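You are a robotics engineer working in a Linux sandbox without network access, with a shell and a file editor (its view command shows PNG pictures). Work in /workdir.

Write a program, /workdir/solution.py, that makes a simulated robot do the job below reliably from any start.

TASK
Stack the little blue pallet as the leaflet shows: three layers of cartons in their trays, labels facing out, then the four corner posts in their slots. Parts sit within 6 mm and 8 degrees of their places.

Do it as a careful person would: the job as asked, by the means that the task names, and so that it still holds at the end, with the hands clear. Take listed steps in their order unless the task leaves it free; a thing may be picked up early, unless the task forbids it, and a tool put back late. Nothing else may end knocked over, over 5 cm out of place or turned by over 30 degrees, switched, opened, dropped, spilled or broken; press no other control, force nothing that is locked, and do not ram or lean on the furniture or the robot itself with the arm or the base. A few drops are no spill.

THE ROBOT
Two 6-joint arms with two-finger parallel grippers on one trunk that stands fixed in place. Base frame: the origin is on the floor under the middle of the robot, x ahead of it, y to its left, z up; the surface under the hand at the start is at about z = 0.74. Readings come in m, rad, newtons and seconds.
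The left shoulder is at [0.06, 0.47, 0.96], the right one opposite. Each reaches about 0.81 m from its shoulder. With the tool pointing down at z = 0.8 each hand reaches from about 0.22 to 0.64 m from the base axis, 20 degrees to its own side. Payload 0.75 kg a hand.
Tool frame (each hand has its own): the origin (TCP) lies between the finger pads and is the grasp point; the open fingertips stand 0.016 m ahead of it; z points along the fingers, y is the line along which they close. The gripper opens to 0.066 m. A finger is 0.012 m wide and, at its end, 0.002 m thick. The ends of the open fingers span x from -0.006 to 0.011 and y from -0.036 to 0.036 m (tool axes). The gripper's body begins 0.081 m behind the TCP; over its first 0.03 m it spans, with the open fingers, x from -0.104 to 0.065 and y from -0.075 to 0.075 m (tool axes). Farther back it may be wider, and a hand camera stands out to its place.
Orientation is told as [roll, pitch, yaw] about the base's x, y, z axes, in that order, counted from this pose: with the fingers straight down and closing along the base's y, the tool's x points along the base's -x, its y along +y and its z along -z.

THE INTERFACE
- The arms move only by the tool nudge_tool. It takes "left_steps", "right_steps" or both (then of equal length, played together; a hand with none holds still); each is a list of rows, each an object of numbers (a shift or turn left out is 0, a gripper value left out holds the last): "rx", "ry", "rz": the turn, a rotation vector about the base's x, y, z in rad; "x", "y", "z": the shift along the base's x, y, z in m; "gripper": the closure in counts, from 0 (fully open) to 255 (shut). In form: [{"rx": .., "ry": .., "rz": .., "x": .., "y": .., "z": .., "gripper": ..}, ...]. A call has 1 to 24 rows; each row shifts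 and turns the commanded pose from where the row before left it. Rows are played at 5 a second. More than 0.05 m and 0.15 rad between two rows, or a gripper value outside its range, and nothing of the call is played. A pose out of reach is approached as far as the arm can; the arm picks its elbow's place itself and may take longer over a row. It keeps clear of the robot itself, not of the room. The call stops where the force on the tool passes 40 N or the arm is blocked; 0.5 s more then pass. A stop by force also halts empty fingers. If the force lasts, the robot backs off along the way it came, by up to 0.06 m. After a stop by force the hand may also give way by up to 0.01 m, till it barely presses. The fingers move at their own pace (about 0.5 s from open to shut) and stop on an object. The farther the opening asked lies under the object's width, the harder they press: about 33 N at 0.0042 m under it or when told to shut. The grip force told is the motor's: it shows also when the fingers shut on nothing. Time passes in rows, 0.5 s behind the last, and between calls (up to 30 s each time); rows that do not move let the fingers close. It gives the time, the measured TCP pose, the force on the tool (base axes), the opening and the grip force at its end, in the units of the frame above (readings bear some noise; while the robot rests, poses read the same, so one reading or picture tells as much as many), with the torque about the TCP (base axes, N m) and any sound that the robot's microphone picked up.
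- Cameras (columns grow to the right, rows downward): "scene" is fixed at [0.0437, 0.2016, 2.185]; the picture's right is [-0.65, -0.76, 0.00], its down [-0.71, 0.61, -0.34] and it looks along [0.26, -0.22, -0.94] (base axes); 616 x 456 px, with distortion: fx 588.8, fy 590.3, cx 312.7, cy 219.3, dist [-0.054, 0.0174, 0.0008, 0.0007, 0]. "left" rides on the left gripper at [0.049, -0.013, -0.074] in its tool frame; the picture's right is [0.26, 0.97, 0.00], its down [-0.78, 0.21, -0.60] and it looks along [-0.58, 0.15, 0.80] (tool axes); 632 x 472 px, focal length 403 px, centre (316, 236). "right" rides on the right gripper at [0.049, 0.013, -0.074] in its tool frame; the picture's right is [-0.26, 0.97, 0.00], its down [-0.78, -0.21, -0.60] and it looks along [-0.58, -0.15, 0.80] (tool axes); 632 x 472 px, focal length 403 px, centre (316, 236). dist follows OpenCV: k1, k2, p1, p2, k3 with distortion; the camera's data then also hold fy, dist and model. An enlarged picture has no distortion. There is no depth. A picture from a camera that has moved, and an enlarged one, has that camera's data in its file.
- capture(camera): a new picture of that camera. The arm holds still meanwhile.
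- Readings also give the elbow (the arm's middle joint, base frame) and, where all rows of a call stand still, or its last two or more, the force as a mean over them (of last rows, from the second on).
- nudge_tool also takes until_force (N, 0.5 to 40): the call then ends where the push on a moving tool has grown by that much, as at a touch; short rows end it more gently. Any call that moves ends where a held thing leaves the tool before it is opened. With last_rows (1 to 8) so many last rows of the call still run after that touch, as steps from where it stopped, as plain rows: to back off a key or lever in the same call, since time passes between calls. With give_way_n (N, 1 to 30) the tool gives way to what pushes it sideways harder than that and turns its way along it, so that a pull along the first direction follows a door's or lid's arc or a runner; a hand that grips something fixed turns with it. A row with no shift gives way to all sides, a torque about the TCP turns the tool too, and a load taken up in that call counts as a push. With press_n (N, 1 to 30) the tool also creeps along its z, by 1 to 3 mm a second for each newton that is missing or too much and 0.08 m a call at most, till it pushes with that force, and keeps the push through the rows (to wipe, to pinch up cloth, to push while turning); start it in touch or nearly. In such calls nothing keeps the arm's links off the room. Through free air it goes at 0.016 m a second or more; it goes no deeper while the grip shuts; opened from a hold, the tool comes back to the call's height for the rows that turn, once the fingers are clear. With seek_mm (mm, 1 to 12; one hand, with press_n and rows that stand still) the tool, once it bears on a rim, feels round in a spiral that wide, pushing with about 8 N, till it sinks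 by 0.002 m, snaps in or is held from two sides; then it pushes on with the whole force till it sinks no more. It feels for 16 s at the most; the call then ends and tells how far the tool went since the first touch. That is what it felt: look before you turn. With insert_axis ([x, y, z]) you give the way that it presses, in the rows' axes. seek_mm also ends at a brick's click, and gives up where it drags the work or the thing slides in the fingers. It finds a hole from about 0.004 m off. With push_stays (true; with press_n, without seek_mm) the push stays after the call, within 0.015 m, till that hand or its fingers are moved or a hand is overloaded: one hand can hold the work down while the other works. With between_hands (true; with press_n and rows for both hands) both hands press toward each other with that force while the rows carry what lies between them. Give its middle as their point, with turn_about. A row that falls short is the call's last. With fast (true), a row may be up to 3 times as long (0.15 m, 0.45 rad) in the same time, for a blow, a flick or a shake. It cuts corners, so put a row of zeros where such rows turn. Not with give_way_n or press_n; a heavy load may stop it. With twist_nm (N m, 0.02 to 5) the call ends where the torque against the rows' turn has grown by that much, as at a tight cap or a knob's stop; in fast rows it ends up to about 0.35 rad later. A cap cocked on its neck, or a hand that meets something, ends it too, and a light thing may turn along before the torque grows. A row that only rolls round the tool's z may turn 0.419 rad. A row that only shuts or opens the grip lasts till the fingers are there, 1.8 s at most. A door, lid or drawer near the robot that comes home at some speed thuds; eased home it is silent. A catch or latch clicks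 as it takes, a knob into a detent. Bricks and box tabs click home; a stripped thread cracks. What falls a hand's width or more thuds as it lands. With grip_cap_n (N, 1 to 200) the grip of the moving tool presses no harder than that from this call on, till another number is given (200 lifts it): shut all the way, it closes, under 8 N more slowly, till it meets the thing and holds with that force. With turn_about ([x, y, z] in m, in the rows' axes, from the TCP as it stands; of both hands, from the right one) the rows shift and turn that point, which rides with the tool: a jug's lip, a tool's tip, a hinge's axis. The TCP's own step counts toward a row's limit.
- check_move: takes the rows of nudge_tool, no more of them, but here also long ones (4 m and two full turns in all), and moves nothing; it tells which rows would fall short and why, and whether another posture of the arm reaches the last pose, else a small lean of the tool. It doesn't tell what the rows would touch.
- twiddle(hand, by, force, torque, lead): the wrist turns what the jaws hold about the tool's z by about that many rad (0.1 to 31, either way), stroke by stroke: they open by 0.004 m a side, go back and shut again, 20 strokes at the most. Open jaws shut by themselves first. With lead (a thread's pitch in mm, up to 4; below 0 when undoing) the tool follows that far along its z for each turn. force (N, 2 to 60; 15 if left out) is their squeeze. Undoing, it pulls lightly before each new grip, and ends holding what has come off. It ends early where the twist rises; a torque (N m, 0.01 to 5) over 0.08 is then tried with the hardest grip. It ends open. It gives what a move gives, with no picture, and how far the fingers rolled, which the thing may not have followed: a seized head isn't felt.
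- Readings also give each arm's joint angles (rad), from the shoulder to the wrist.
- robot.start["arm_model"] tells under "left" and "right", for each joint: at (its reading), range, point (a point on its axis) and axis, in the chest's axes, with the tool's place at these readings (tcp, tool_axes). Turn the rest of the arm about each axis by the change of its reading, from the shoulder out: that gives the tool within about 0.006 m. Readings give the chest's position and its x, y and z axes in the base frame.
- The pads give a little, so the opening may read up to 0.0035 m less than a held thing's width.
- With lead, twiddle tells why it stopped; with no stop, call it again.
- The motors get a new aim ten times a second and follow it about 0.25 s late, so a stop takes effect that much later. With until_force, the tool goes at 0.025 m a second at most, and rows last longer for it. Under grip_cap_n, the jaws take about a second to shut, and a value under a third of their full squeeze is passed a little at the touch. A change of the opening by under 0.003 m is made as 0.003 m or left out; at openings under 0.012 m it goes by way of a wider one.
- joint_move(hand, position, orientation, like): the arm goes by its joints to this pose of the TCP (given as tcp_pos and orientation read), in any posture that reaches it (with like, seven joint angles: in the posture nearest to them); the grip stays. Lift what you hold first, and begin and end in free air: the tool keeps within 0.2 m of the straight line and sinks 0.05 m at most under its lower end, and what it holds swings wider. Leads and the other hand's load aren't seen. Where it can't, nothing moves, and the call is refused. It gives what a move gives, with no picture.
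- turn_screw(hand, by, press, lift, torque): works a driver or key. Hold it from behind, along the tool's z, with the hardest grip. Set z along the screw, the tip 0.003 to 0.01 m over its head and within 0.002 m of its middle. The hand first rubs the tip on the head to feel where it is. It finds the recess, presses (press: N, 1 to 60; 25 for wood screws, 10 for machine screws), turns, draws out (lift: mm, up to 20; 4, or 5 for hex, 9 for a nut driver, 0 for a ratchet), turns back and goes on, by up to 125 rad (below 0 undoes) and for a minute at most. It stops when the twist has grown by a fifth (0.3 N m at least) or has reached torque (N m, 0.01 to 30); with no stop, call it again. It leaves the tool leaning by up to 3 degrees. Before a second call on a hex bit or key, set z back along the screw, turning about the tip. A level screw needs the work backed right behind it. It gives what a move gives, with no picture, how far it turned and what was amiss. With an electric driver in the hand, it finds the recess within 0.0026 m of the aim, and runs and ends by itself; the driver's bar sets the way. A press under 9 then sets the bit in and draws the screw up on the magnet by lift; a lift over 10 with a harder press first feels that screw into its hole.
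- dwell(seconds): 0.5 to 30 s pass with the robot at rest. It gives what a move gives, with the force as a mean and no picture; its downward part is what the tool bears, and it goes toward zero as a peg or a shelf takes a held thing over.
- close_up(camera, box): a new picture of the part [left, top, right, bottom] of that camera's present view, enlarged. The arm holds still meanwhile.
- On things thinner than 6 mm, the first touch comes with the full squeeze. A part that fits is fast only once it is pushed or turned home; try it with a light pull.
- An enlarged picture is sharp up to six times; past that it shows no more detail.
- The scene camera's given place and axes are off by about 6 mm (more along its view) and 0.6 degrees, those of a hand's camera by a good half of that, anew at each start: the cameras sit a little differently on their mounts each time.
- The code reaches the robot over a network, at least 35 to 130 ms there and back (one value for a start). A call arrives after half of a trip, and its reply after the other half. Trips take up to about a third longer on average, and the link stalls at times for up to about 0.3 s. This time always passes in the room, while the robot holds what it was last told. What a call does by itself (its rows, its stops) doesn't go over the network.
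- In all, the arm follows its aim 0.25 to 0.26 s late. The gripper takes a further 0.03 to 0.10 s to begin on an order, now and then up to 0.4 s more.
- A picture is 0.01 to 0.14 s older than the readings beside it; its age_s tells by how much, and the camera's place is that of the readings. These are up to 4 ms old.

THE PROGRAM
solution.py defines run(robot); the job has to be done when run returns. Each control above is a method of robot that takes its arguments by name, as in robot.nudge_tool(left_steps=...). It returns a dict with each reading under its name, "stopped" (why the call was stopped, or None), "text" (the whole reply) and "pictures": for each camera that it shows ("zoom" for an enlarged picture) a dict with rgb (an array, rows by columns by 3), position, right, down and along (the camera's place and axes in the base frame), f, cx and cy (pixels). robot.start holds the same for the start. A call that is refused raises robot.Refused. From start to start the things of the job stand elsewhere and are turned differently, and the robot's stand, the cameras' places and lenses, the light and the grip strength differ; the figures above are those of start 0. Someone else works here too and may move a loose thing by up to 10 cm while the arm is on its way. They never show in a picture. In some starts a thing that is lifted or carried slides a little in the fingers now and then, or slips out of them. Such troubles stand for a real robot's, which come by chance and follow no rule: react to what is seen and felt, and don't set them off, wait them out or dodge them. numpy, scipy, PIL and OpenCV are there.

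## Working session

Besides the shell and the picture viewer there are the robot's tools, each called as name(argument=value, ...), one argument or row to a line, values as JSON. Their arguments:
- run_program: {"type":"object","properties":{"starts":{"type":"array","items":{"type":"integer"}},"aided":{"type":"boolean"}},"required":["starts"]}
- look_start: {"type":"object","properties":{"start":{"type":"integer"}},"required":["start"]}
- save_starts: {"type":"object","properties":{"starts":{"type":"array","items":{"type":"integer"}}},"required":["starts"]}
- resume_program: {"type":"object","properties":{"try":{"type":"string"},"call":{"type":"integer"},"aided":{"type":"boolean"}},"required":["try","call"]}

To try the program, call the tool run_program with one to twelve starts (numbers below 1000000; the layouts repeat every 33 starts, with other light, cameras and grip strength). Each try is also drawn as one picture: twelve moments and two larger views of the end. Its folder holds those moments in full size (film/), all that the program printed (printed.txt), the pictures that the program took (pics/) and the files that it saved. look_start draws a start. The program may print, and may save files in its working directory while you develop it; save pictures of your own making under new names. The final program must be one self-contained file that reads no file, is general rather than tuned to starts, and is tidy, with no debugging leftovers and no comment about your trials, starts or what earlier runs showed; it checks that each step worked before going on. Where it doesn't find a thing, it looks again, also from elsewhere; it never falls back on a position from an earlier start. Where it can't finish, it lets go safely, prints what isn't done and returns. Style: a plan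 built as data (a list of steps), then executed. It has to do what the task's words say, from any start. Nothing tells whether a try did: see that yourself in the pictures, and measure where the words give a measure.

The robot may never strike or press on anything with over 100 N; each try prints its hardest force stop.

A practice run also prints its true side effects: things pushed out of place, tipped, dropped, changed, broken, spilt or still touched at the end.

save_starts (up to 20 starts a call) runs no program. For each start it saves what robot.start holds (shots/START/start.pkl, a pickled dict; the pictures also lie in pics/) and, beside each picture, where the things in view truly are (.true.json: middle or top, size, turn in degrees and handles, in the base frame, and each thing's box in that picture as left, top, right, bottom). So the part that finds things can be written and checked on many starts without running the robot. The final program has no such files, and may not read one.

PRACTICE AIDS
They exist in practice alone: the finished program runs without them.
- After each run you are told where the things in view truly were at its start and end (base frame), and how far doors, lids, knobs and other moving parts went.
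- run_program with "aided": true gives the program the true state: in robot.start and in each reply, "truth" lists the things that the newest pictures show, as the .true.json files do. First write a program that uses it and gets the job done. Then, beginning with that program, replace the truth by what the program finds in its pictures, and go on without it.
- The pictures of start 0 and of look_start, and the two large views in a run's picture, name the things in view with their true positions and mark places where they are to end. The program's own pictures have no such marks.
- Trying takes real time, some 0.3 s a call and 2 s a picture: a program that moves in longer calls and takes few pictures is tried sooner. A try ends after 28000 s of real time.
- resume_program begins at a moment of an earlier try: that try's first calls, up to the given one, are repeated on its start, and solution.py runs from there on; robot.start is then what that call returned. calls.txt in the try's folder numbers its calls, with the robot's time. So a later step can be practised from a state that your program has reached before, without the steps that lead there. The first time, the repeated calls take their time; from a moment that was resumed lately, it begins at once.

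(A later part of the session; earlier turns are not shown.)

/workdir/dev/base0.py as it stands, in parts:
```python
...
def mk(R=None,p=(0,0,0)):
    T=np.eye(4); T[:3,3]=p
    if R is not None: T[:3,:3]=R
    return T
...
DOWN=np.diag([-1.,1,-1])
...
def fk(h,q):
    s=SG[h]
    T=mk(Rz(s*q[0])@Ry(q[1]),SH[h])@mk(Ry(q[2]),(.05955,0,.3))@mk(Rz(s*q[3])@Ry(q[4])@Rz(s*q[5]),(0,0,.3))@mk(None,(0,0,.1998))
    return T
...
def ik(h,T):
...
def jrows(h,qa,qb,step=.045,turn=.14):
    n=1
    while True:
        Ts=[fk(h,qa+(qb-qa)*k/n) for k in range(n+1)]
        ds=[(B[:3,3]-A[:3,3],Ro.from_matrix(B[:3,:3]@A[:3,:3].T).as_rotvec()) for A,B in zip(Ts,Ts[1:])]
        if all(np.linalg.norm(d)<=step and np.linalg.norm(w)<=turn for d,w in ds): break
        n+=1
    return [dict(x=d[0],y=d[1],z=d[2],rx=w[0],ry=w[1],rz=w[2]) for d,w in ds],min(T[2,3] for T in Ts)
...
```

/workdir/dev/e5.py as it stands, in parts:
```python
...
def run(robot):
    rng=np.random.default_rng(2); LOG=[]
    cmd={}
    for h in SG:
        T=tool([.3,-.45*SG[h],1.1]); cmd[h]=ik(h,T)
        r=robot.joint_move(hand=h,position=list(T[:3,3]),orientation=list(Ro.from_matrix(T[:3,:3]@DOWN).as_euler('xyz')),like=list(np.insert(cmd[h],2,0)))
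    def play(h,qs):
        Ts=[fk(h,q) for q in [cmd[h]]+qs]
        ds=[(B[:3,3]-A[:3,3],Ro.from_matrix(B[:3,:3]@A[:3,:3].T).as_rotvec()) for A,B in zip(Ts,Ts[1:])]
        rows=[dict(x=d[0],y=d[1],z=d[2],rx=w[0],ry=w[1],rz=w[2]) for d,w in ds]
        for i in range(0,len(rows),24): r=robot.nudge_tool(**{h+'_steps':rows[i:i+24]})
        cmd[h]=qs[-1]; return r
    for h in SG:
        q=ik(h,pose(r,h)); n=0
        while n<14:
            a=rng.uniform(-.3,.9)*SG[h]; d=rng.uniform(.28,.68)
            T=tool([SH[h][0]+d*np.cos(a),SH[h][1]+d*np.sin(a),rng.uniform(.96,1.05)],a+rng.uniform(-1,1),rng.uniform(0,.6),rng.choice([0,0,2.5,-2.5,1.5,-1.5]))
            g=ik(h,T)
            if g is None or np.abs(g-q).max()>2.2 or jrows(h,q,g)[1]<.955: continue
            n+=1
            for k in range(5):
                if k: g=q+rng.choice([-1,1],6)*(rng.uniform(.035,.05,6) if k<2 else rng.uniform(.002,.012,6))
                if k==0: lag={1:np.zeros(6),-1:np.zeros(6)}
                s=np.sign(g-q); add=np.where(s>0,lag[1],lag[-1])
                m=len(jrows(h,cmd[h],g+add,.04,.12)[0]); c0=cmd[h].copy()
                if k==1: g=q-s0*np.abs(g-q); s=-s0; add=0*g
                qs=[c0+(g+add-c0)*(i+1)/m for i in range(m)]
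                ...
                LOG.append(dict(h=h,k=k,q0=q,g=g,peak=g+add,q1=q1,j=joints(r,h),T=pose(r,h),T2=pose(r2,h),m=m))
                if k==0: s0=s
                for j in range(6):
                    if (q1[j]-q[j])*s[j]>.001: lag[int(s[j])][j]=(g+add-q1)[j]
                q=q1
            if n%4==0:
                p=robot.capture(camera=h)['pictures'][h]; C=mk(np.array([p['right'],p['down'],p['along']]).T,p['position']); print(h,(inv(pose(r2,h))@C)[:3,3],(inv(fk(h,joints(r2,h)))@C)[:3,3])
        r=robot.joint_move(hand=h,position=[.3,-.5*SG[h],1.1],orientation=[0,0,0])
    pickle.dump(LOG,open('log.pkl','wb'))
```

```bash
cd /workdir; cat dev/vis0.py; cat dev/err4.py; cat dev/fr.py; cat dev/reach.py; cat dev/tile.py
```

```text
ALB=dict(mat=(125,155,130),blue=(80,125,190),dark=(25,30,35),tray=(225,215,200),brown=(205,155,95),yellow=(225,190,75),tape=(245,240,235),post=(165,115,65),label=(200,200,200),hand=(35,35,35))
MI={k:i for i,k in enumerate(ALB)}
LOGALB=np.log(np.array(list(ALB.values()))+12.)
OPP=np.array([[1/3,1/3,1/3],[2.,-2,0],[1.2,1.2,-2.4]])
def expm(w): return Ro.from_rotvec(w).as_matrix()
class Shape:
    def __init__(s): s.planes=[]; s.mat=[]; s.edges=[]
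    def box(s,lo,hi,mat,face=None,edges=True):
        lo,hi=np.minimum(lo,hi)*1e-3,np.maximum(lo,hi)*1e-3
        s.planes.append(np.vstack([np.c_[np.eye(3),-hi],np.c_[-np.eye(3),lo]])); s.mat.append(MI[mat])
        if edges:
          for a in range(3):
            b,c=(a+1)%3,(a+2)%3
            for u in (lo,hi):
                for v in (lo,hi):
                    p=np.zeros((2,3)); p[:,a]=lo[a],hi[a]; p[:,b]=u[b]; p[:,c]=v[c]
                    if face is None or np.all(p[:,face[0]]==(hi if face[1]>0 else lo)[face[0]]): s.edges.append(p)
        return s
    def done(s):
        s.planes=np.array(s.planes); s.mat=np.array(s.mat); s.edges=np.array(s.edges); return s
def pallet_shape(so=76.6,si=72.4,se=53.4):
    s=Shape().box((-84,-84,-30),(84,84,0),'blue',face=(2,1))
    for x in (-40,-26,-12,12,26,40):
        for y in (-1,1): s.box((x-3,10*y,-1),(x+3,44*y,.02),'dark',face=(2,1))
    for x in (-1,1):
        for y in (-1,1):
            s.box((x*se,y*si,-1),(x*so,y*so,.02),'dark',face=(2,1)); s.box((x*si,y*se,-1),(x*so,y*so,.02),'dark',face=(2,1))
    return s.done()
class View:
    def __init__(v,p):
        v.rgb=p['rgb']; v.h,v.w=v.rgb.shape[:2]; v.f=p['f']; v.c=np.array([p['cx'],p['cy']])-.5
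        v.im=cv2.GaussianBlur((v.rgb.astype(np.float32)+12)**2,(0,0),.6)
        U,_,Vt=np.linalg.svd(np.array([p['right'],p['down'],p['along']]).T)
        v.T=mk(U@Vt,p['position']); v.mask=np.zeros((v.h,v.w),bool)
    def proj(v,C,X):
        d=(X-C[:3,3])@C[:3,:3]; return v.c+v.f*d[...,:2]/np.maximum(d[...,2:],1e-4),d[...,2]
    def rays(v,C,uv): return np.c_[(uv-v.c)/v.f,np.ones(len(uv))]@C[:3,:3].T
    def at(v,uv):
        uv=uv.astype(np.float32); return cv2.remap(v.im,uv[...,0],uv[...,1],cv2.INTER_LINEAR,borderMode=cv2.BORDER_REPLICATE)
def cast(o,D,bodies):
    n=len(D); depth=np.where(D[:,2]<-1e-6,(.7399-o[2])/np.minimum(D[:,2],-1e-6),9.); mat=np.zeros(n,int); nrm=np.tile([0,0,1.],(n,1)); who=np.full(n,-1)
    for k,(sh,T) in enumerate(bodies):
        ol=(o-T[:3,3])@T[:3,:3]; Dl=D@T[:3,:3]
        den=np.einsum('mkc,nc->nmk',sh.planes[...,:3],Dl); num=-(sh.planes[...,:3]@ol+sh.planes[...,3])
        t=num/np.where(np.abs(den)<1e-12,1e-12,den)
        tin=np.where(den<0,t,-np.inf); tout=np.where(den>=0,t,np.inf).min(2); f=tin.argmax(2); tin=tin.max(2)
        tin=np.where((tin<tout)&(tin>0),tin,np.inf); m=tin.argmin(1); i=np.arange(n); tb=tin[i,m]; hit=tb<depth
        depth[hit]=tb[hit]; mat[hit]=sh.mat[m[hit]]; nrm[hit]=sh.planes[m[hit],f[i,m][hit],:3]@T[:3,:3].T; who[hit]=k
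    return depth,mat,nrm,who
def samples(v,C,bodies,which,gap=7.):
    P=[];Tn=[];B=[];E=[]
    for k in which:
        sh,T=bodies[k]; e=sh.edges@T[:3,:3].T+T[:3,3]; uv,z=v.proj(C,e)
        for j in np.nonzero(z.min(1)>.02)[0]:
            L=np.linalg.norm(uv[j,1]-uv[j,0]); n=min(int(L/gap),60)
            if n<1: continue
            t=(np.arange(n)+.5)/n; P.append(sh.edges[j,0]+t[:,None]*(sh.edges[j,1]-sh.edges[j,0])); Tn.append(np.tile((uv[j,1]-uv[j,0])/L,(n,1))); B+= [k]*n; E+=[j]*n
    P=np.vstack(P);Tn=np.vstack(Tn);B=np.array(B);E=np.array(E)
    Ts=np.array([b[1] for b in bodies]); X=np.einsum('nij,nj->ni',Ts[B,:3,:3],P)+Ts[B,:3,3]
    uv,z=v.proj(C,X); ok=(uv[:,0]>3)&(uv[:,0]<v.w-4)&(uv[:,1]>3)&(uv[:,1]<v.h-4)
    ok[ok]=~v.mask[uv[ok,1].astype(int),uv[ok,0].astype(int)]
    P,Tn,B,E,uv,z=[a[ok] for a in (P,Tn,B,E,uv,z)]
    N=Tn[:,::-1]*[1,-1]; n=len(P)
    d,m,nr,who=cast(C[:3,3],v.rays(C,np.vstack([uv+.3*N,uv-.3*N])),bodies)
    col=(LOGALB[m]+(.45*(np.clip(nr[:,2],0,1)-1))[:,None])@OPP.T
    diff=col[:n]-col[n:]; mag=np.linalg.norm(diff,axis=1)
    ok=(np.abs(np.minimum(d[:n],d[n:])-z)<.001+z*.006)&(mag>.15)
    return dict(P=P[ok],N=N[ok],B=B[ok],E=E[ok],uv=uv[ok],U=diff[ok]/mag[ok,None],mag=mag[ok])
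def profiles(v,S,R,step=1.):
    t=np.arange(-R-1,R+1.01,step); N=S['N']; Tn=N[:,::-1]*[-1,1]
    base=S['uv'][:,None]+t[None,:,None]*N[:,None]
    c=sum(v.at(base+k*Tn[:,None]) for k in(-1.5,0,1.5))/3
    k=int(round(1/step)); W=S['U']@OPP
    if step<1: c=c/c.mean(1,keepdims=True)
    else: c=np.log(c)
    g=np.einsum('ntc,nc->nt',c[:,2*k:]-c[:,:-2*k],W)/2
    return g,t[k:-k]
def jac(v,C,X,N):
    d=(X-C[:3,3])@C[:3,:3]; a=np.c_[N,-(N*d[:,:2]).sum(1)/d[:,2]]*(v.f/d[:,2:]); return a@C[:3,:3].T
def draw(v,S,name,res=None):
    im=cv2.resize(v.rgb[:,:,::-1],None,fx=2,fy=2,interpolation=cv2.INTER_CUBIC)
    for i,p in enumerate(S['uv']): cv2.circle(im,tuple(np.round((p*2+.5)*8).astype(int)),10,(0,0,255) if res is None or not res[i] else (0,255,0),-1,shift=3)
    cv2.imwrite(name,im)
def darkmask(v):
    g=v.rgb.max(2).astype(int); m=((g<95)&(g-v.rgb.min(2)<18)).astype(np.uint8); m=cv2.morphologyEx(m,cv2.MORPH_OPEN,np.ones((15,15),np.uint8))
    v.mask=cv2.dilate(m,np.ones((15,15),np.uint8))>0
def fitcam(v,C,bodies,which,ctr,rng=np.random.default_rng(0),sig=(.015,.06)):
    def tw(C,d):
        R=expm(d[3:]); return mk(R@C[:3,:3],ctr+R@(C[:3,3]-ctr)+d[:3])
    def JJ(C,S):
        Ts=np.array([b[1] for b in bodies]); X=np.einsum('nij,nj->ni',Ts[S['B'],:3,:3],S['P'])+Ts[S['B'],:3,3]
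        a=jac(v,C,X,S['N']); return -np.c_[a,np.cross(X-ctr,a)]
    sd=np.array([sig[0]]*3+[sig[1]]*3)
    for R,sc,bl in ((50,1,3),(20,.35,2),(8,.12,1)):
        S=samples(v,C,bodies,which); g,t=profiles(v,S,R); g=np.clip(g/(np.abs(g)+.15*S['mag'][:,None]+.03),0,1)
        g=cv2.GaussianBlur(cv2.dilate(g.astype(np.float32),np.ones((1,bl))),(0,1),bl*.7); J=JJ(C,S)
        mu=np.zeros(6); cov=np.diag((sd*sc)**2)
        for it in range(5):
            D=rng.multivariate_normal(mu,cov,3000); k=np.clip(np.round(D@J.T).astype(int)+R,0,2*R)
            s=g[np.arange(len(J)),k].sum(1); top=np.argsort(-s)[:30]; mu=D[top[0]]; cov=np.cov(D[top].T)*.7
        C=tw(C,mu)
    for R in (4,3,2,2):
        S=samples(v,C,bodies,which); g,t=profiles(v,S,R,.5); J=JJ(C,S)
        k=np.clip(g.argmax(1),1,len(t)-2); i=np.arange(len(k)); a,b,c=g[i,k-1],g[i,k],g[i,k+1]
        r=t[k]+.5*np.clip(.5*(a-c)/np.minimum(a-2*b+c,-1e-6),-1,1); good=(b>.04+.05*S['mag'])&(np.abs(r)<R-.5)
        d=np.zeros(6)
        for it in range(5):
            w=good/(1+((r-J@d)/.6)**2); H=(J.T*w)@J+np.diag(.1/sd**2); d=np.linalg.solve(H,(J.T*w)@r)
        C=tw(C,d)
    e=r-J@d; inl=good&(np.abs(e)<1); S['e']=e; S['a']=jac(v,C,S['P']@bodies[0][1][:3,:3].T+bodies[0][1][:3,3],S['N']); S['good']=good
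    return C,S,inl,e,H
exec(open('dev/base0.py').read())
from scipy.optimize import least_squares
M=pickle.load(open('tmp/mount.pkl','rb'))
def expm(w): return Ro.from_rotvec(w).as_matrix()
def frames(h,q):
    s=SG[h]; T=mk(None,SH[h]); out=[]
    for i,(ax,off) in enumerate([(2,(0,0,0)),(1,(0,0,0)),(1,(.05955,0,.3)),(2,(0,0,.3)),(1,(0,0,0)),(2,(0,0,0))]):
        T=T@mk(Rz(s*q[i]) if ax==2 else Ry(q[i]),off); out.append((T[:3,3].copy(),T[:3,ax]*(s if ax==2 else 1),T))
    return out
def grav(h,q):
    F=frames(h,q); masses=[(1,.8,(.02,0,.2)),(2,.32,(0,0,.1)),(3,.41,(0,0,-.05)),(4,.11,(0,0,.04)),(5,.65,(-.01,0,.08))]
    tau=np.zeros(6)
    for k,m,c in masses:
        X=(F[k][2]@np.r_[c,1])[:3]
        for j in range(k+1): tau[j]+=F[j][1]@np.cross(X-F[j][0],[0,0,-9.81*m])
    return tau
for run in ('006_start3','006_start7'):
  out=pickle.load(open(f'tmp/err_{run}.pkl','rb'))
  for h in SG:
    O=[o for o in out if o['h']==h]
    for o in O:
        LO[:]=-9;HI[:]=9
        o['q']=ik(h,o['V']@inv(M[h])); o['tau']=grav(h,o['q'])
    for i,o in enumerate(O): o['dir']=np.sign(o['cmd']-O[i-1]['cmd']) if i else np.zeros(6); o['lag']=o['cmd']-o['q']
    big=[o for o in O if 's' not in o['name'][4:] and o['inl']>.75]
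    def res(x,mode,OO=big):
        r=[]
        for o in OO:
            dq=x[:6].copy()
            if 'g' in mode: dq+=x[15:21]*o['tau']
            if 'b' in mode: dq+=x[21:27]*o['dir']
            if 's' in mode: dq+=x[27:33]*np.tanh(o['tau']/.05)
            if 'k' in mode: dq+=x[33:39]*np.sin(o['q'])+x[39:45]*np.cos(o['q'])
            C=fk(h,o['q']+dq)@M[h]@mk(expm(x[9:12]),x[6:9])
            P=o['P']@mk(Rz(x[14]),(x[12],x[13],0))
            E=(inv(P)@C)@inv(inv(o['P'])@o['C'])
            r.append(np.r_[E[:3,3]*1000/.5,np.degrees(Ro.from_matrix(E[:3,:3]).as_rotvec())/.2])
        return np.array(r)
    sd=np.r_[[.05]*6,[.004]*3,[.008]*3,.0005,.0005,.006,[.02]*6,[.02]*12,[.02]*12]
    for mode in ('','g','gb','gs','gk','gbsk'):
        f=least_squares(lambda x:np.r_[res(x,mode).ravel(),x/sd],np.zeros(45),x_scale=sd)
        r=res(f.x,mode); x=f.x
        print(run,h,mode.ljust(4),'mm',(r[:,:3].std(0)*.5).round(2),'deg',(r[:,3:].std(0)*.2).round(2))
        if mode in('gbsk',): print('   off',np.degrees(x[:6]).round(2),'mnt',(x[6:9]*1000).round(1),np.degrees(x[9:12]).round(2),'\n   g',np.degrees(x[15:21]).round(2),'b',np.degrees(x[21:27]).round(2),'s',np.degrees(x[27:33]).round(2),'\n   k',np.degrees(x[33:45]).round(2))
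    lag=np.array([o['lag']*o['dir'] for o in big]); print('   lag',np.degrees(np.median(lag,0)).round(2),np.degrees(lag.std(0)).round(2))
src=open('dev/err4.py').read().split("for run in")[0]; exec(src)
import glob
np.set_printoptions(precision=2,suppress=True,linewidth=200,formatter={'float':lambda x:'%5.2f'%x})
for f in sorted(glob.glob('runs/009*/log.pkl')):
  L=pickle.load(open(f,'rb'))
  for h in SG:
    O=[o for o in L if o['h']==h]; print(f,h)
    tau=np.array([grav(h,o['q1']) for o in O]); s=np.array([np.sign(o['g']-o['q0']) for o in O]); lag=np.degrees([o['peak']-o['q1'] for o in O]); mv=np.degrees([o['q1']-o['q0'] for o in O])*s; k=np.array([o['k'] for o in O])
    for j in range(6):
        ok=(mv[:,j]>.1); A=np.c_[0*s[:,j]+1,tau[:,j],s[:,j],s[:,j]*abs(tau[:,j])][ok]; x=np.linalg.solve(A.T@A+.01*np.eye(4),A.T@lag[ok,j]); e=lag[ok,j]-A@x
        print('  j',j,ok.sum(),'tau %.2f..%.2f'%(tau[:,j].min(),tau[:,j].max()),x,'rms big %.2f mid %.2f small %.2f'%tuple(np.sqrt(np.mean(e[m]**2)) for m in(k[ok]==0,k[ok]==1,k[ok]>1)),'mean',np.array([np.mean((e*s[ok,j])[m]) for m in(k[ok]==0,k[ok]==1,k[ok]>1)]))
    print('  small err mm',np.array([np.linalg.norm(o['T'][:3,3]-fk(h,o['g'])[:3,3])*1000 for o in O if o['k']==4]))
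    for kk in (0,4): print('  creep',kk,np.array([np.linalg.norm(o['T'][:3,3]-o['T2'][:3,3])*1000 for o in O if o['k']==kk]))
exec(open('dev/base0.py').read())
import json
def layout(s):
    th={}
    for c in ['scene','left','right']:
        for t in json.load(open(f'shots/{s}/pics/000_{c}.true.json'))['things']: th[(t['name'],tuple(t['centre']))]=t
    return list(th.values())
def wd(h,p,az,tilt):
    T=tool(p,az,tilt); return np.linalg.norm(T[:3,3]-.1998*T[:3,2]-SH[h])
def mintilt(p,azs,lim=.59,hands=SG):
    for t in range(0,76,5):
        for h in hands:
            for az in azs:
                if wd(h,p,az,np.radians(t))<lim: return f'{h[0]}{t}'
    return 'XX'
if __name__=='__main__':
  for s in range(33):
    th=layout(s); p=[t for t in th if 'pallet' in t['name']][0]; yaw=np.radians((p['yaw']+45)%90-45); c=np.array(p['centre']); c[2]=0
    o=f'{s:2d} posts '
    for sx,sy in((-1,-1),(1,-1),(-1,1),(1,1)):
        o+=mintilt(c+Rz(yaw)@[sx*.069,sy*.069,.912],yaw+np.arange(4)*np.pi/2).ljust(4)
    for m in (1,-1):
        o+=' | '
        for k in range(4):
            R=Rz(yaw+k*np.pi/2); pp=c+R@[.0,.044,.805]
            o+=mintilt(pp,yaw+k*np.pi/2+np.array([0,np.pi])).ljust(4)
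        break
    o+=' | '
    for t in th:
        if 'carton' in t['name']:
            a=np.radians(t['yaw']); r=mintilt(np.array(t['centre'])+[0,0,.01],[a,a+np.pi])
            if r[1:] not in('0','5','10'): o+=r+' '
    print(o)
import cv2,numpy as np,sys
out,cols,scale=sys.argv[1],int(sys.argv[2]),float(sys.argv[3])
ims=[]
for f in sys.argv[4:]:
    im=cv2.imread(f); im=cv2.resize(im,(int(632*scale),int(472*scale)),interpolation=cv2.INTER_AREA if scale<1 else cv2.INTER_CUBIC)
    cv2.putText(im,f.split('/')[-1][:-4],(3,14),0,0.5,(0,0,255),1); ims.append(im)
while len(ims)%cols: ims.append(np.zeros_like(ims[0]))
cv2.imwrite(out,np.vstack([np.hstack(ims[i:i+cols]) for i in range(0,len(ims),cols)]))
```

```bash
cd /workdir; ls -la runs/009*; cat runs/009*/printed.txt | head; cat runs/008_start7/calls.txt | head -20; cat shots/7/pics/000_scene.true.json | head -c 2500
```

```text
runs/009_start12:
total 24
drwxr-xr-x  4 agent agent 4096 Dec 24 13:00 .
drwxr-xr-x 11 agent agent 4096 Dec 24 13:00 ..
drwxr-xr-x  2 agent agent 4096 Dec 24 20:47 .link
drwxr-xr-x  2 agent agent 4096 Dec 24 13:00 pics
-rw-r--r--  1 agent agent    0 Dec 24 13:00 printed.txt
-rw-r--r--  1 agent agent 5380 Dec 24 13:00 solution.py

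runs/009_start7:
total 24
drwxr-xr-x  4 agent agent 4096 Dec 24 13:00 .
drwxr-xr-x 11 agent agent 4096 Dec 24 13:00 ..
drwxr-xr-x  2 agent agent 4096 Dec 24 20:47 .link
drwxr-xr-x  2 agent agent 4096 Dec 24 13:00 pics
-rw-r--r--  1 agent agent    0 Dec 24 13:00 printed.txt
-rw-r--r--  1 agent agent 5380 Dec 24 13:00 solution.py
1 4.4 s nudge_tool
2 5.8 s nudge_tool
3 6.6 s nudge_tool
4 7.6 s dwell
5 7.7 s capture
6 8.7 s dwell
7 8.8 s close_up
8 9.8 s dwell
9 9.9 s capture
10 11.1 s nudge_tool
11 12.1 s dwell
12 12.2 s capture
13 13.2 s dwell
14 13.3 s close_up
15 14.3 s dwell
16 14.4 s capture
17 17.3 s nudge_tool
18 18.5 s nudge_tool
19 19.5 s dwell
20 19.6 s capture
{"time_s": 0.0, "things": [{"name": "model pallet", "centre": [0.51, -0.022, 0.755], "size": [0.168, 0.168, 0.03], "yaw": -99.0, "tilt": 0, "foot_top_z": [0.74, 0.77], "box": [270, 190, 345, 263]}, {"name": "layer tray", "centre": [0.571, 0.208, 0.747], "size": [0.141, 0.141, 0.014], "yaw": -88.0, "tilt": 0, "foot_top_z": [0.74, 0.754], "box": [203, 171, 260, 223]}, {"name": "small carton", "centre": [0.502, -0.46, 0.76], "size": [0.084, 0.044, 0.04], "yaw": 92.0, "tilt": 0, "foot_top_z": [0.74, 0.78], "box": [448, 239, 484, 261]}, {"name": "small carton", "centre": [0.342, 0.004, 0.76], "size": [0.084, 0.044, 0.04], "yaw": -53.0, "tilt": 0, "foot_top_z": [0.74, 0.78], "box": [271, 268, 307, 299]}, {"name": "small carton", "centre": [0.466, 0.41, 0.76], "size": [0.084, 0.044, 0.04], "yaw": -80.0, "tilt": 0, "foot_top_z": [0.74, 0.78], "box": [136, 210, 171, 230]}, {"name": "small carton", "centre": [0.37, 0.398, 0.76], "size": [0.084, 0.044, 0.04], "yaw": 98.0, "tilt": 0, "foot_top_z": [0.74, 0.78], "box": [130, 243, 167, 262]}, {"name": "layer tray", "centre": [0.595, -0.209, 0.747], "size": [0.141, 0.141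, 0.014], "yaw": -86.0, "tilt": 0, "foot_top_z": [0.74, 0.754], "box": [351, 183, 402, 234]}, {"name": "small carton", "centre": [0.46, -0.315, 0.76], "size": [0.084, 0.044, 0.04], "yaw": 49.0, "tilt": 0, "foot_top_z": [0.74, 0.78], "box": [400, 240, 430, 270]}, {"name": "small carton", "centre": [0.386, -0.527, 0.76], "size": [0.084, 0.044, 0.04], "yaw": -151.0, "tilt": 0, "foot_top_z": [0.74, 0.78], "box": [472, 277, 506, 314]}, {"name": "small carton", "centre": [0.352, -0.384, 0.76], "size": [0.084, 0.044, 0.04], "yaw": 135.0, "tilt": 0, "foot_top_z": [0.74, 0.78], "box": [434, 284, 454, 302]}, {"name": "small carton", "centre": [0.356, -0.249, 0.76], "size": [0.084, 0.044, 0.04], "yaw": -74.0, "tilt": 0, "foot_top_z": [0.74, 0.78], "box": [367, 286, 383, 304]}, {"name": "layer tray", "centre": [0.65, 0.408, 0.747], "size": [0.141, 0.141, 0.014], "yaw": 23.0, "tilt": 0, "foot_top_z": [0.74, 0.754], "box": [145, 137, 200, 191]}, {"name": "small carton", "centre": [0.43, 0.246, 0.76], "size": [0.084, 0.044, 0.04], "yaw": -101.0, "tilt": 0, "foot_top_z": [0.74, 0.78], "box": [189, 226, 225, 246]}, {"name": "small carton", "centre": [0.337, 0.218, 0.76], "size": [0.084, 0.044, 0.04], "yaw": 43.0, "tilt": 0, "foot_top_z": [0.74, 0.78], "box": [209, 286, 220, 292]}, {"name": "small carton", "centre": [0.42, 0.137, 0.76], "size": [0.084, 0.044, 0.04], "yaw":
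```

View /workdir/start0/pics/000_scene.png

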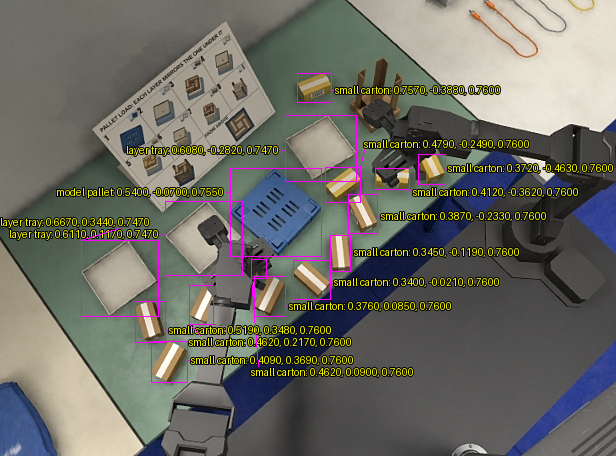

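```bash
cd /workdir; cat > dev/dog.py <<'E'
import threading as _th, os as _os, sys as _sys, faulthandler as _fh
def _dog(seconds):
    def bite():
        print('WATCHDOG',flush=True)
        try: _fh.dump_traceback(file=_sys.stdout)
        except Exception: pass
        _os._exit(3)
    t=_th.Timer(seconds,bite); t.daemon=True; t.start()
E
python - <<'E'
s=open('dev/e5.py').read()
s=s.replace("rng=np.random.default_rng(2); LOG=[]","_dog(600); rng=np.random.default_rng(2); LOG=[]")
s=s.replace("        while n<14:\n","        for _ in range(400):\n            if n>=12: break\n")
s=s.replace("jrows(h,q,g)[1]<.955","jrows(h,q,g)[1]<min(.955,fk(h,q)[2,3]-.003)")
s=s.replace("rng.uniform(.96,1.05)","rng.uniform(.99,1.08)")
s=s.replace("    pickle.dump(LOG","        pickle.dump(LOG")
open('dev/e5.py','w').write(s)
E
sed -i 's/^    while True:/    for _ in range(200):/' dev/base0.py
cat dev/dog.py dev/base0.py dev/e5.py > solution.py
cat > tmp/fake.py <<'E'
exec(open('solution.py').read())
class F:
    def __init__(s): s.T={}; s.n=0
    def r(s):
        s.n+=1; o={}
        for h,T in s.T.items():
            o[h+'_tcp_pos']=T[:3,3]-[0,0,.015]; o[h+'_orientation']=Ro.from_matrix(T[:3,:3]@DOWN).as_euler('xyz'); q=ik(h,T); o[h+'_joint angles']=np.insert(q if q is not None else np.zeros(6),2,0)
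        return o
    def joint_move(s,hand,position,orientation,like=None): s.T[hand]=mk(Ro.from_euler('xyz',orientation).as_matrix()@DOWN,position); return s.r()
    def nudge_tool(s,**k):
        for a,rows in k.items():
            h=a[:-6]
            for w in rows: T=s.T[h]; s.T[h]=mk(Ro.from_rotvec([w['rx'],w['ry'],w['rz']]).as_matrix()@T[:3,:3],T[:3,3]+[w['x'],w['y'],w['z']])
        return s.r()
    def dwell(s,seconds): return s.r()
    def capture(s,camera): return {'pictures':{camera:dict(right=[1,0,0],down=[0,1,0],along=[0,0,1],position=[0,0,0])}}
f=F(); run(f); print(f.n)
E
(cd tmp && cp ../solution.py . && timeout 100 python fake.py | tail -2); grep -ho '"foot_top_z": \[[0-9.]*' shots/*/pics/*.true.json | sort | uniq -c
```

```text
right [-0.4481  0.2807  0.9383] [-0.4487  0.2823  0.9532]
173
   1584 "foot_top_z": [0.74
```

run_program(
  starts=[7,12],
)

```text
start 7: the program ran to its end; ended at 246 s after 179 calls; force stops 0; side effects: none; picture: runs/010_start7/film.png
truly, at the start (base frame, m): model pallet middle [0.51, -0.022, 0.755], turned -99.0 degrees; layer tray middle [0.571, 0.208, 0.747], turned -88.0 degrees; small carton middle [0.502, -0.46, 0.76], turned 92.0 degrees; small carton middle [0.342, 0.004, 0.76], turned -53.0 degrees; small carton middle [0.466, 0.41, 0.76], turned -80.0 degrees; small carton middle [0.37, 0.398, 0.76], turned 98.0 degrees; layer tray middle [0.595, -0.209, 0.747], turned -86.0 degrees; small carton middle [0.46, -0.315, 0.76], turned 49.0 degrees; small carton middle [0.386, -0.527, 0.76], turned -151.0 degrees; small carton middle [0.352, -0.384, 0.76], turned 135.0 degrees; small carton middle [0.356, -0.249, 0.76], turned -74.0 degrees; layer tray middle [0.65, 0.408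, 0.747], turned 23.0 degrees; small carton middle [0.43, 0.246, 0.76], turned -101.0 degrees; small carton middle [0.337, 0.218, 0.76], turned 43.0 degrees; small carton middle [0.42, 0.137, 0.76], turned -90.0 degrees; small carton middle [0.304, 0.112, 0.76], turned -3.0 degrees
truly, at the end (base frame, m): model pallet middle [0.51, -0.022, 0.755], turned -99.0 degrees; layer tray middle [0.571, 0.208, 0.747], turned -88.0 degrees; small carton middle [0.502, -0.46, 0.76], turned 92.0 degrees; small carton middle [0.342, 0.004, 0.76], turned -53.0 degrees; small carton middle [0.466, 0.41, 0.76], turned -80.0 degrees; small carton middle [0.37, 0.398, 0.76], turned 98.0 degrees; layer tray middle [0.595, -0.209, 0.747], turned -86.0 degrees; small carton middle [0.46, -0.315, 0.76], turned 49.0 degrees; small carton middle [0.386, -0.527, 0.76], turned -151.0 degrees; small carton middle [0.352, -0.384, 0.76], turned 135.0 degrees; small carton middle [0.356, -0.249, 0.76], turned -74.0 degrees; layer tray middle [0.65, 0.408, 0.747], turned 23.0 degrees; small carton middle [0.43, 0.246, 0.76], turned -101.0 degrees; small carton middle [0.337, 0.218, 0.76], turned 43.0 degrees; small carton middle [0.42, 0.137, 0.76], turned -90.0 degrees; small carton middle [0.304, 0.112, 0.76], turned -3.0 degrees
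left [ 0.0485 -0.0129 -0.0738] [ 0.0487 -0.0129 -0.0742]
left [ 0.0487 -0.0128 -0.0737] [ 0.0484 -0.0125 -0.0735]
left [ 0.0488 -0.0128 -0.0737] [ 0.0484 -0.0123 -0.0735]
right [ 0.0481  0.0124 -0.0737] [ 0.0479  0.0123 -0.0736]
right [ 0.0483  0.0121 -0.0737] [ 0.0482  0.0121 -0.0736]
right [ 0.0495  0.0131 -0.0739] [ 0.0496  0.0131 -0.0742]

start 12: the program ran to its end; ended at 253 s after 178 calls; force stops 0; side effects: none; picture: runs/010_start12/film.png
truly, at the start (base frame, m): model pallet middle [0.577, -0.054, 0.755], turned 96.0 degrees; layer tray middle [0.644, 0.159, 0.747], turned 1.0 degrees; small carton middle [0.481, -0.579, 0.76], turned 36.0 degrees; small carton middle [0.38, -0.14, 0.76], turned 47.0 degrees; small carton middle [0.453, 0.419, 0.76], turned -6.0 degrees; small carton middle [0.388, 0.326, 0.76], turned 101.0 degrees; layer tray middle [0.587, -0.259, 0.747], turned -77.0 degrees; small carton middle [0.471, -0.472, 0.76], turned -101.0 degrees; small carton middle [0.377, -0.462, 0.76], turned 10.0 degrees; small carton middle [0.443, -0.351, 0.76], turned -86.0 degrees; small carton middle [0.359, -0.276, 0.76], turned -90.0 degrees; layer tray middle [0.736, 0.367, 0.747], turned 18.0 degrees; small carton middle [0.471, 0.148, 0.76], turned 28.0 degrees; small carton middle [0.336, 0.213, 0.76], turned 118.0 degrees; small carton middle [0.421, -0.031, 0.76], turned 16.0 degrees; small carton middle [0.363, 0.079, 0.76], turned 131.0 degrees
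truly, at the end (base frame, m): model pallet middle [0.577, -0.054, 0.755], turned 96.0 degrees; layer tray middle [0.644, 0.159, 0.747], turned 1.0 degrees; small carton middle [0.481, -0.579, 0.76], turned 36.0 degrees; small carton middle [0.38, -0.14, 0.76], turned 47.0 degrees; small carton middle [0.453, 0.419, 0.76], turned -6.0 degrees; small carton middle [0.388, 0.326, 0.76], turned 101.0 degrees; layer tray middle [0.587, -0.259, 0.747], turned -77.0 degrees; small carton middle [0.471, -0.472, 0.76], turned -101.0 degrees; small carton middle [0.377, -0.462, 0.76], turned 10.0 degrees; small carton middle [0.443, -0.351, 0.76], turned -86.0 degrees; small carton middle [0.359, -0.276, 0.76], turned -90.0 degrees; layer tray middle [0.736, 0.367, 0.747], turned 18.0 degrees; small carton middle [0.471, 0.148, 0.76], turned 28.0 degrees; small carton middle [0.336, 0.213, 0.76], turned 118.0 degrees; small carton middle [0.421, -0.031, 0.76], turned 16.0 degrees; small carton middle [0.363, 0.079, 0.76], turned 131.0 degrees
left [ 0.0487 -0.0129 -0.0735] [ 0.0485 -0.0131 -0.0736]
left [ 0.0486 -0.0128 -0.0738] [ 0.0485 -0.0129 -0.0741]
left [ 0.0487 -0.013  -0.0736] [ 0.0484 -0.0124 -0.0741]
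right [ 0.0486  0.0137 -0.0735] [ 0.0488  0.0138 -0.0736]
right [ 0.0483  0.0139 -0.0737] [ 0.0483  0.0136 -0.0734]
right [ 0.0479  0.012  -0.0738] [ 0.0478  0.0117 -0.0739]
```

```bash
cd /workdir; sed -i 's/009\*/010*/' dev/fr.py; OMP_NUM_THREADS=1 timeout 200 python dev/fr.py
```

```text
runs/010_start12/log.pkl left
  j 0 55 tau 0.00..0.00 [ 0.03  0.00  0.10  0.00] rms big 0.16 mid 0.20 small 0.11 mean [ 0.03 -0.13  0.04]
  j 1 51 tau 1.64..8.45 [-0.15 -0.15  0.39  0.06] rms big 0.17 mid 0.11 small 0.16 mean [-0.03 -0.03  0.02]
  j 2 55 tau 3.34..3.81 [ 0.35 -0.18  1.46 -0.30] rms big 0.29 mid 0.22 small 0.24 mean [-0.01  0.03 -0.01]
  j 3 58 tau -0.14..0.20 [-0.06 -0.17  0.14 -0.28] rms big 0.16 mid 0.15 small 0.11 mean [ 0.02 -0.00 -0.01]
  j 4 57 tau -0.06..0.29 [-0.10 -0.13  0.14  0.17] rms big 0.17 mid 0.16 small 0.21 mean [ 0.04  0.04 -0.03]
  j 5 56 tau -0.02..0.01 [ 0.07 -0.65  0.13 -0.60] rms big 0.23 mid 0.20 small 0.19 mean [ 0.12 -0.02 -0.04]
  small err mm [ 0.85  0.78  1.50  0.85  2.95  1.58  3.36  2.26  1.43  1.23  0.99  4.89]
  creep 0 [ 0.17  0.32  0.37  0.22  0.30  0.14  0.24  0.17  0.22  0.14  0.22  0.17]
  creep 4 [ 0.17  0.14  0.22  0.10  0.22  0.10  0.24  0.20  0.22  0.10  0.30  0.77]
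runs/010_start12/log.pkl right
  j 0 59 tau 0.00..0.00 [ 0.01  0.00  0.16  0.00] rms big 0.11 mid 0.18 small 0.10 mean [-0.06 -0.01  0.02]
  j 1 54 tau 2.74..8.65 [-0.38 -0.08  0.29  0.06] rms big 0.15 mid 0.10 small 0.11 mean [-0.06  0.02  0.02]
  j 2 56 tau 3.41..3.80 [ 0.49 -0.26  2.21 -0.49] rms big 0.28 mid 0.19 small 0.18 mean [ 0.02 -0.09  0.03]
  j 3 60 tau -0.30..0.11 [ 0.01 -0.98  0.18  0.02] rms big 0.08 mid 0.13 small 0.10 mean [-0.02  0.04 -0.01]
  j 4 53 tau 0.01..0.31 [-0.04 -0.11  0.06  0.78] rms big 0.15 mid 0.19 small 0.19 mean [ 0.06 -0.07  0.00]
  j 5 58 tau -0.01..0.03 [ 0.00 -2.84  0.12  0.36] rms big 0.17 mid 0.19 small 0.17 mean [ 0.03  0.06 -0.03]
  small err mm [ 1.30  1.99  1.66  0.12  0.86  1.10  1.14  1.46  0.69  1.40  1.42  0.63]
  creep 0 [ 0.32  0.30  0.28  0.22  0.71  0.24  0.17  0.22  0.24  0.73  0.51  0.24]
  creep 4 [ 0.10  0.00  0.10  0.10  0.10  0.10  0.00  0.10  0.10  0.10  0.14  0.00]
runs/010_start7/log.pkl left
  j 0 53 tau 0.00..0.00 [-0.04  0.00  0.12  0.00] rms big 0.15 mid 0.19 small 0.13 mean [-0.02 -0.09  0.05]
  j 1 51 tau 1.60..8.37 [ 0.02 -0.12  0.28  0.08] rms big 0.26 mid 0.25 small 0.15 mean [ 0.07  0.00 -0.03]
  j 2 56 tau 3.34..3.81 [ 1.22 -0.55  1.58 -0.29] rms big 0.59 mid 0.47 small 0.27 mean [ 0.15 -0.06 -0.04]
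  j 3 54 tau -0.14..0.20 [ 0.01 -1.23  0.13 -0.43] rms big 0.14 mid 0.17 small 0.15 mean [-0.03  0.04 -0.01]
  j 4 57 tau -0.07..0.29 [-0.03 -0.19  0.16 -0.43] rms big 0.17 mid 0.27 small 0.24 mean [ 0.07 -0.05 -0.00]
  j 5 57 tau -0.02..0.01 [-0.01 -0.95  0.16  0.12] rms big 0.19 mid 0.21 small 0.19 mean [ 0.08 -0.08 -0.00]
  small err mm [ 2.05  0.81  1.26  1.17  1.25  2.23  4.18  2.40  0.88  0.93  1.77  7.42]
  creep 0 [ 0.28  0.44  0.22  0.17  0.10  0.20  0.30  0.14  0.35  0.24  0.99  0.59]
  creep 4 [ 0.00  0.00  0.14  0.00  0.00  0.32  0.14  0.22  0.22  0.00  0.80  0.00]
runs/010_start7/log.pkl right
  j 0 53 tau 0.00..0.00 [-0.04  0.00  0.12  0.00] rms big 0.11 mid 0.22 small 0.13 mean [ 0.09 -0.14  0.02]
  j 1 49 tau 2.75..8.68 [-0.29 -0.10  0.66 -0.02] rms big 0.21 mid 0.16 small 0.15 mean [-0.07 -0.02  0.04]
  j 2 52 tau 3.41..3.79 [ 2.42 -0.78  1.91 -0.44] rms big 0.47 mid 0.27 small 0.64 mean [-0.02  0.04 -0.01]
  j 3 56 tau -0.30..0.11 [ 0.01 -0.70  0.03  0.79] rms big 0.12 mid 0.15 small 0.14 mean [ 0.03  0.01 -0.02]
  j 4 52 tau 0.02..0.30 [ 0.02 -0.82  0.14 -0.66] rms big 0.23 mid 0.34 small 0.31 mean [ 0.08  0.02 -0.04]
  j 5 56 tau -0.01..0.03 [-0.03 -3.49  0.18  0.48] rms big 0.15 mid 0.22 small 0.17 mean [ 0.02  0.01 -0.01]
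  small err mm [ 1.70  2.28  3.11  1.83  3.42  1.50  3.95  3.88  1.32  1.36  1.74  2.39]
  creep 0 [ 0.61  0.20  0.24  0.14  0.71  1.27  0.36  0.36  0.22  0.22  0.32  0.24]
  creep 4 [ 0.00  0.30  0.10  0.00  0.10  0.32  0.14  0.14  0.10  0.14  0.14  0.14]
```

```bash
cd /workdir; cat > dev/fr2.py <<'E'
src=open('dev/err4.py').read().split("for run in")[0]; exec(src)
np.set_printoptions(precision=2,suppress=True,linewidth=220,formatter={'float':lambda x:'%5.2f'%x})
L=pickle.load(open('runs/010_start7/log.pkl','rb'))
O=[o for o in L if o['h']=='right']
for o in O[:45]:
    print(o['k'],'%2d'%o['m'],'mv',np.degrees(o['q1']-o['q0']),'lag',np.degrees(o['peak']-o['q1']),'j-ik',np.degrees(o['j']-o['q1'])[:3],'q4 %.2f'%o['q1'][4])
E
python dev/fr2.py; head -12 runs/010_start7/calls.txt
```

```text
0  7 mv [15.18 14.38 10.41 30.66 -36.55  6.12] lag [ 0.20 -0.19  0.32  0.48 -0.71 -0.11] j-ik [-0.09 -0.01  0.03] q4 1.07
1  2 mv [-2.10 -1.62 -2.10 -2.53  2.60 -2.21] lag [-0.08 -1.19 -0.47 -0.13 -0.35 -0.47] j-ik [ 0.01  0.00  0.01] q4 1.11
2  1 mv [ 0.49  0.19 -0.07 -0.45  0.41 -0.55] lag [-0.04  0.07 -0.62 -0.05 -0.15 -0.41] j-ik [-0.08  0.04 -0.03] q4 1.12
3  1 mv [ 0.43  0.66  1.00 -0.81 -0.95  0.47] lag [ 0.00  0.07 -0.03  0.12 -0.18 -0.03] j-ik [ 0.00  0.07  0.00] q4 1.10
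4  1 mv [-0.25 -0.56  0.09 -0.50 -0.73  0.49] lag [-0.33 -1.29  0.17  0.22 -0.01 -0.06] j-ik [-0.03  0.05 -0.09] q4 1.09
0  7 mv [16.87 10.19 -19.06 -5.75 13.05 65.32] lag [ 0.13 -0.20 -0.78 -0.05 -0.07  0.26] j-ik [-0.00 -0.05  0.07] q4 1.32
1  2 mv [-2.26 -1.13  2.33  1.82 -1.67 -2.60] lag [-0.17 -1.46  0.14  0.46 -0.50 -0.25] j-ik [ 0.02 -0.01  0.03] q4 1.29
2  1 mv [ 0.50  0.04  0.96 -0.36  0.29 -0.57] lag [ 0.11  0.01 -0.19 -0.11  0.14 -0.18] j-ik [-0.09  0.01 -0.01] q4 1.29
3  1 mv [-0.32 -0.32  0.03  0.32  0.77  0.21] lag [-0.05 -1.58  0.20  0.42 -0.30  0.31] j-ik [-0.06  0.04 -0.04] q4 1.31
4  1 mv [ 0.07  0.20 -0.63 -0.50 -0.54 -0.20] lag [ 0.29 -0.20 -0.62 -0.05 -0.30 -0.41] j-ik [-0.01 -0.05  0.08] q4 1.30
0 12 mv [-45.70  2.07 -6.66 -19.68 10.35 -109.96] lag [-0.23 -0.37 -0.75 -0.07  0.15 -0.49] j-ik [-0.04  0.06 -0.08] q4 1.48
1  1 mv [ 3.04 -1.36  2.42  2.11 -2.56  2.05] lag [-0.18 -1.50 -0.24  0.12  0.21  0.04] j-ik [ 0.02  0.04 -0.10] q4 1.43
2  1 mv [ 0.05 -0.04 -0.39  0.09  0.15 -0.22] lag [ 0.05 -1.68 -0.83  0.31  0.12 -0.44] j-ik [-0.04  0.09 -0.11] q4 1.44
3  1 mv [-0.02  0.32  0.20  0.41 -0.01 -0.06] lag [ 0.19 -0.13 -0.04  0.15 -0.01  0.35] j-ik [-0.01  0.05 -0.09] q4 1.44
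4  1 mv [ 0.01 -0.44 -0.29  0.38 -0.16 -1.15] lag [ 0.26 -1.48 -0.69  0.13 -0.28  0.05] j-ik [-0.03 -0.03 -0.02] q4 1.43
0 10 mv [17.46 -6.37 13.33 -11.55 -7.78 84.98] lag [ 0.24 -1.29  0.12 -0.34 -0.22  0.21] j-ik [ 0.05 -0.02  0.05] q4 1.30
1  2 mv [-2.28  2.89 -1.80  2.38  2.46 -2.19] lag [-0.19 -0.28 -0.81  0.22  0.18 -0.32] j-ik [ 0.04  0.07 -0.04] q4 1.34
2  1 mv [ 0.21 -0.04 -0.54  0.50  0.67  0.04] lag [ 0.24 -1.48 -0.75  0.05  0.08  0.44] j-ik [ 0.01 -0.01 -0.02] q4 1.35
3  1 mv [-0.28  0.27  0.25  0.00 -0.15 -0.66] lag [-0.19 -0.23  0.16  0.22 -0.32 -0.09] j-ik [-0.00 -0.05  0.02] q4 1.35
4  1 mv [-0.63 -0.18 -0.42  0.17 -0.85 -0.62] lag [ 0.06 -1.35 -0.89  0.04 -0.12  0.08] j-ik [ 0.05  0.02 -0.02] q4 1.33
0 12 mv [46.38 11.02 -10.37 -9.73 -26.89 -18.83] lag [-0.01  0.02 -1.23 -0.07 -0.20 -0.11] j-ik [-0.03 -0.01  0.03] q4 0.86
1  1 mv [-2.14 -0.75  3.04  1.81  1.95  2.25] lag [-0.22 -1.64 -0.35  0.30  0.45 -0.13] j-ik [-0.01  0.06 -0.03] q4 0.90
2  1 mv [-0.28  0.29 -0.55  0.73  0.03  0.18] lag [-0.13 -0.06 -1.20 -0.01 -0.39  0.20] j-ik [ 0.04 -0.06 -0.05] q4 0.90
3  1 mv [ 0.52 -0.07  0.03  0.06  0.71  0.65] lag [ 0.01 -1.87  0.20  0.37 -0.09 -0.13] j-ik [-0.08  0.01  0.04] q4 0.91
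4  1 mv [ 0.53 -0.94  0.41 -0.31 -0.17  0.11] lag [-0.00 -1.44 -0.56 -0.13  0.65 -0.06] j-ik [ 0.02  0.09 -0.09] q4 0.91
0 18 mv [-33.83 -17.83 16.21 17.82 17.04 78.35] lag [-0.24 -1.10 -0.08  0.30  0.19  0.08] j-ik [ 0.05 -0.01 -0.03] q4 1.21
1  1 mv [ 2.16  2.75 -1.97 -2.47 -2.10 -2.23] lag [-0.02 -0.35 -0.79 -0.08  0.04 -0.20] j-ik [ 0.01  0.05 -0.06] q4 1.17
2  1 mv [ 0.60  0.05 -0.82 -0.76  0.77 -0.25] lag [-0.04 -1.56 -0.57  0.03  0.05 -0.51] j-ik [-0.02 -0.11  0.07] q4 1.18
3  1 mv [-0.36 -0.10  0.09 -0.46  0.15 -0.26] lag [-0.29 -1.29  0.02 -0.15  0.26 -0.48] j-ik [-0.05 -0.01 -0.01] q4 1.19
4  1 mv [ 0.41  0.11  0.36  0.50  0.62  0.11] lag [ 0.19 -0.28  0.20  0.11 -0.04  0.34] j-ik [-0.07 -0.01  0.03] q4 1.20
0 15 mv [-3.87 54.86 -83.39 -5.23 23.48 -98.73] lag [-0.34 -0.92  0.75  0.03 -0.51 -0.35] j-ik [ 0.03 -0.04  0.11] q4 1.61
1  2 mv [ 2.81 -0.70  2.94  2.66 -3.00  2.34] lag [-0.25 -1.44 -0.51  0.12  0.24  0.01] j-ik [ 0.03  0.14 -0.14] q4 1.55
2  1 mv [ 0.03  0.02  0.26 -0.02 -0.06  0.20] lag [ 0.22 -1.80 -0.12 -0.17  0.13  0.38] j-ik [-0.00  0.01  0.00] q4 1.55
3  1 mv [ 0.04  0.34 -1.27 -0.39  0.89 -0.50] lag [ 0.04 -2.12  1.02 -0.14 -0.86 -0.25] j-ik [ 0.01 -0.10  0.30] q4 1.57
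4  1 mv [ 0.14  0.48 -2.31 -0.38  1.74  0.54] lag [ 0.04 -2.16  2.40  0.05 -1.61  0.33] j-ik [-0.02 -0.01  0.03] q4 1.60
0  8 mv [-21.54 -46.19 77.47 -2.82 -42.97 -3.11] lag [-0.25 -0.98 -0.52  0.14 -0.28 -0.19] j-ik [ 0.03  0.06 -0.09] q4 0.85
1  1 mv [ 2.49  2.13 -1.29  2.32  1.95  3.02] lag [-0.30 -0.01 -1.31 -0.01  0.28 -0.22] j-ik [ 0.07 -0.06 -0.01] q4 0.88
2  1 mv [ 0.19  0.53 -0.24 -0.35 -0.44  0.39] lag [-0.05  0.03 -1.42  0.09 -0.04 -0.01] j-ik [ 0.05  0.04  0.05] q4 0.87
3  1 mv [-0.63  0.82  0.22 -0.22 -0.39  0.23] lag [-0.29 -0.19 -0.17  0.07 -0.33  0.09] j-ik [-0.01  0.02 -0.05] q4 0.87
4  1 mv [ 0.53  0.82 -0.87  0.28 -0.77  0.47] lag [ 0.09 -0.34 -0.92  0.10 -0.19 -0.01] j-ik [-0.02 -0.00  0.02] q4 0.85
0 19 mv [44.38 -7.48  2.33 -2.54 20.32 -79.17] lag [ 0.14 -1.47 -0.00 -0.05  0.05 -0.31] j-ik [ 0.07  0.08 -0.14] q4 1.21
1  2 mv [-2.26  2.54 -1.20  2.84 -2.48  1.96] lag [ 0.10 -0.24 -1.15 -0.03  0.11  0.55] j-ik [ 0.04  0.01 -0.03] q4 1.17
2  1 mv [-0.29 -0.53  0.37  0.40 -0.37 -0.60] lag [-0.04 -1.53 -0.09  0.11  0.10 -0.13] j-ik [ 0.04  0.08  0.01] q4 1.16
3  1 mv [-0.08 -0.02  0.33 -0.27 -0.20 -0.02] lag [-0.21 -1.65  0.20 -0.27 -0.35 -0.40] j-ik [ 0.01 -0.01 -0.03] q4 1.16
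4  1 mv [-0.51 -0.33  0.29 -0.38  0.07 -0.25] lag [-0.13 -1.66  0.27 -0.20  0.23 -0.03] j-ik [ 0.00  0.03 -0.04] q4 1.16
1 1.9 s joint_move
2 3.5 s joint_move
3 6.5 s nudge_tool
4 7.5 s dwell
5 8.7 s nudge_tool
6 9.8 s nudge_tool
7 10.9 s nudge_tool
8 12.1 s nudge_tool
9 13.1 s dwell
10 16.5 s nudge_tool
11 17.6 s dwell
12 18.7 s nudge_tool
```

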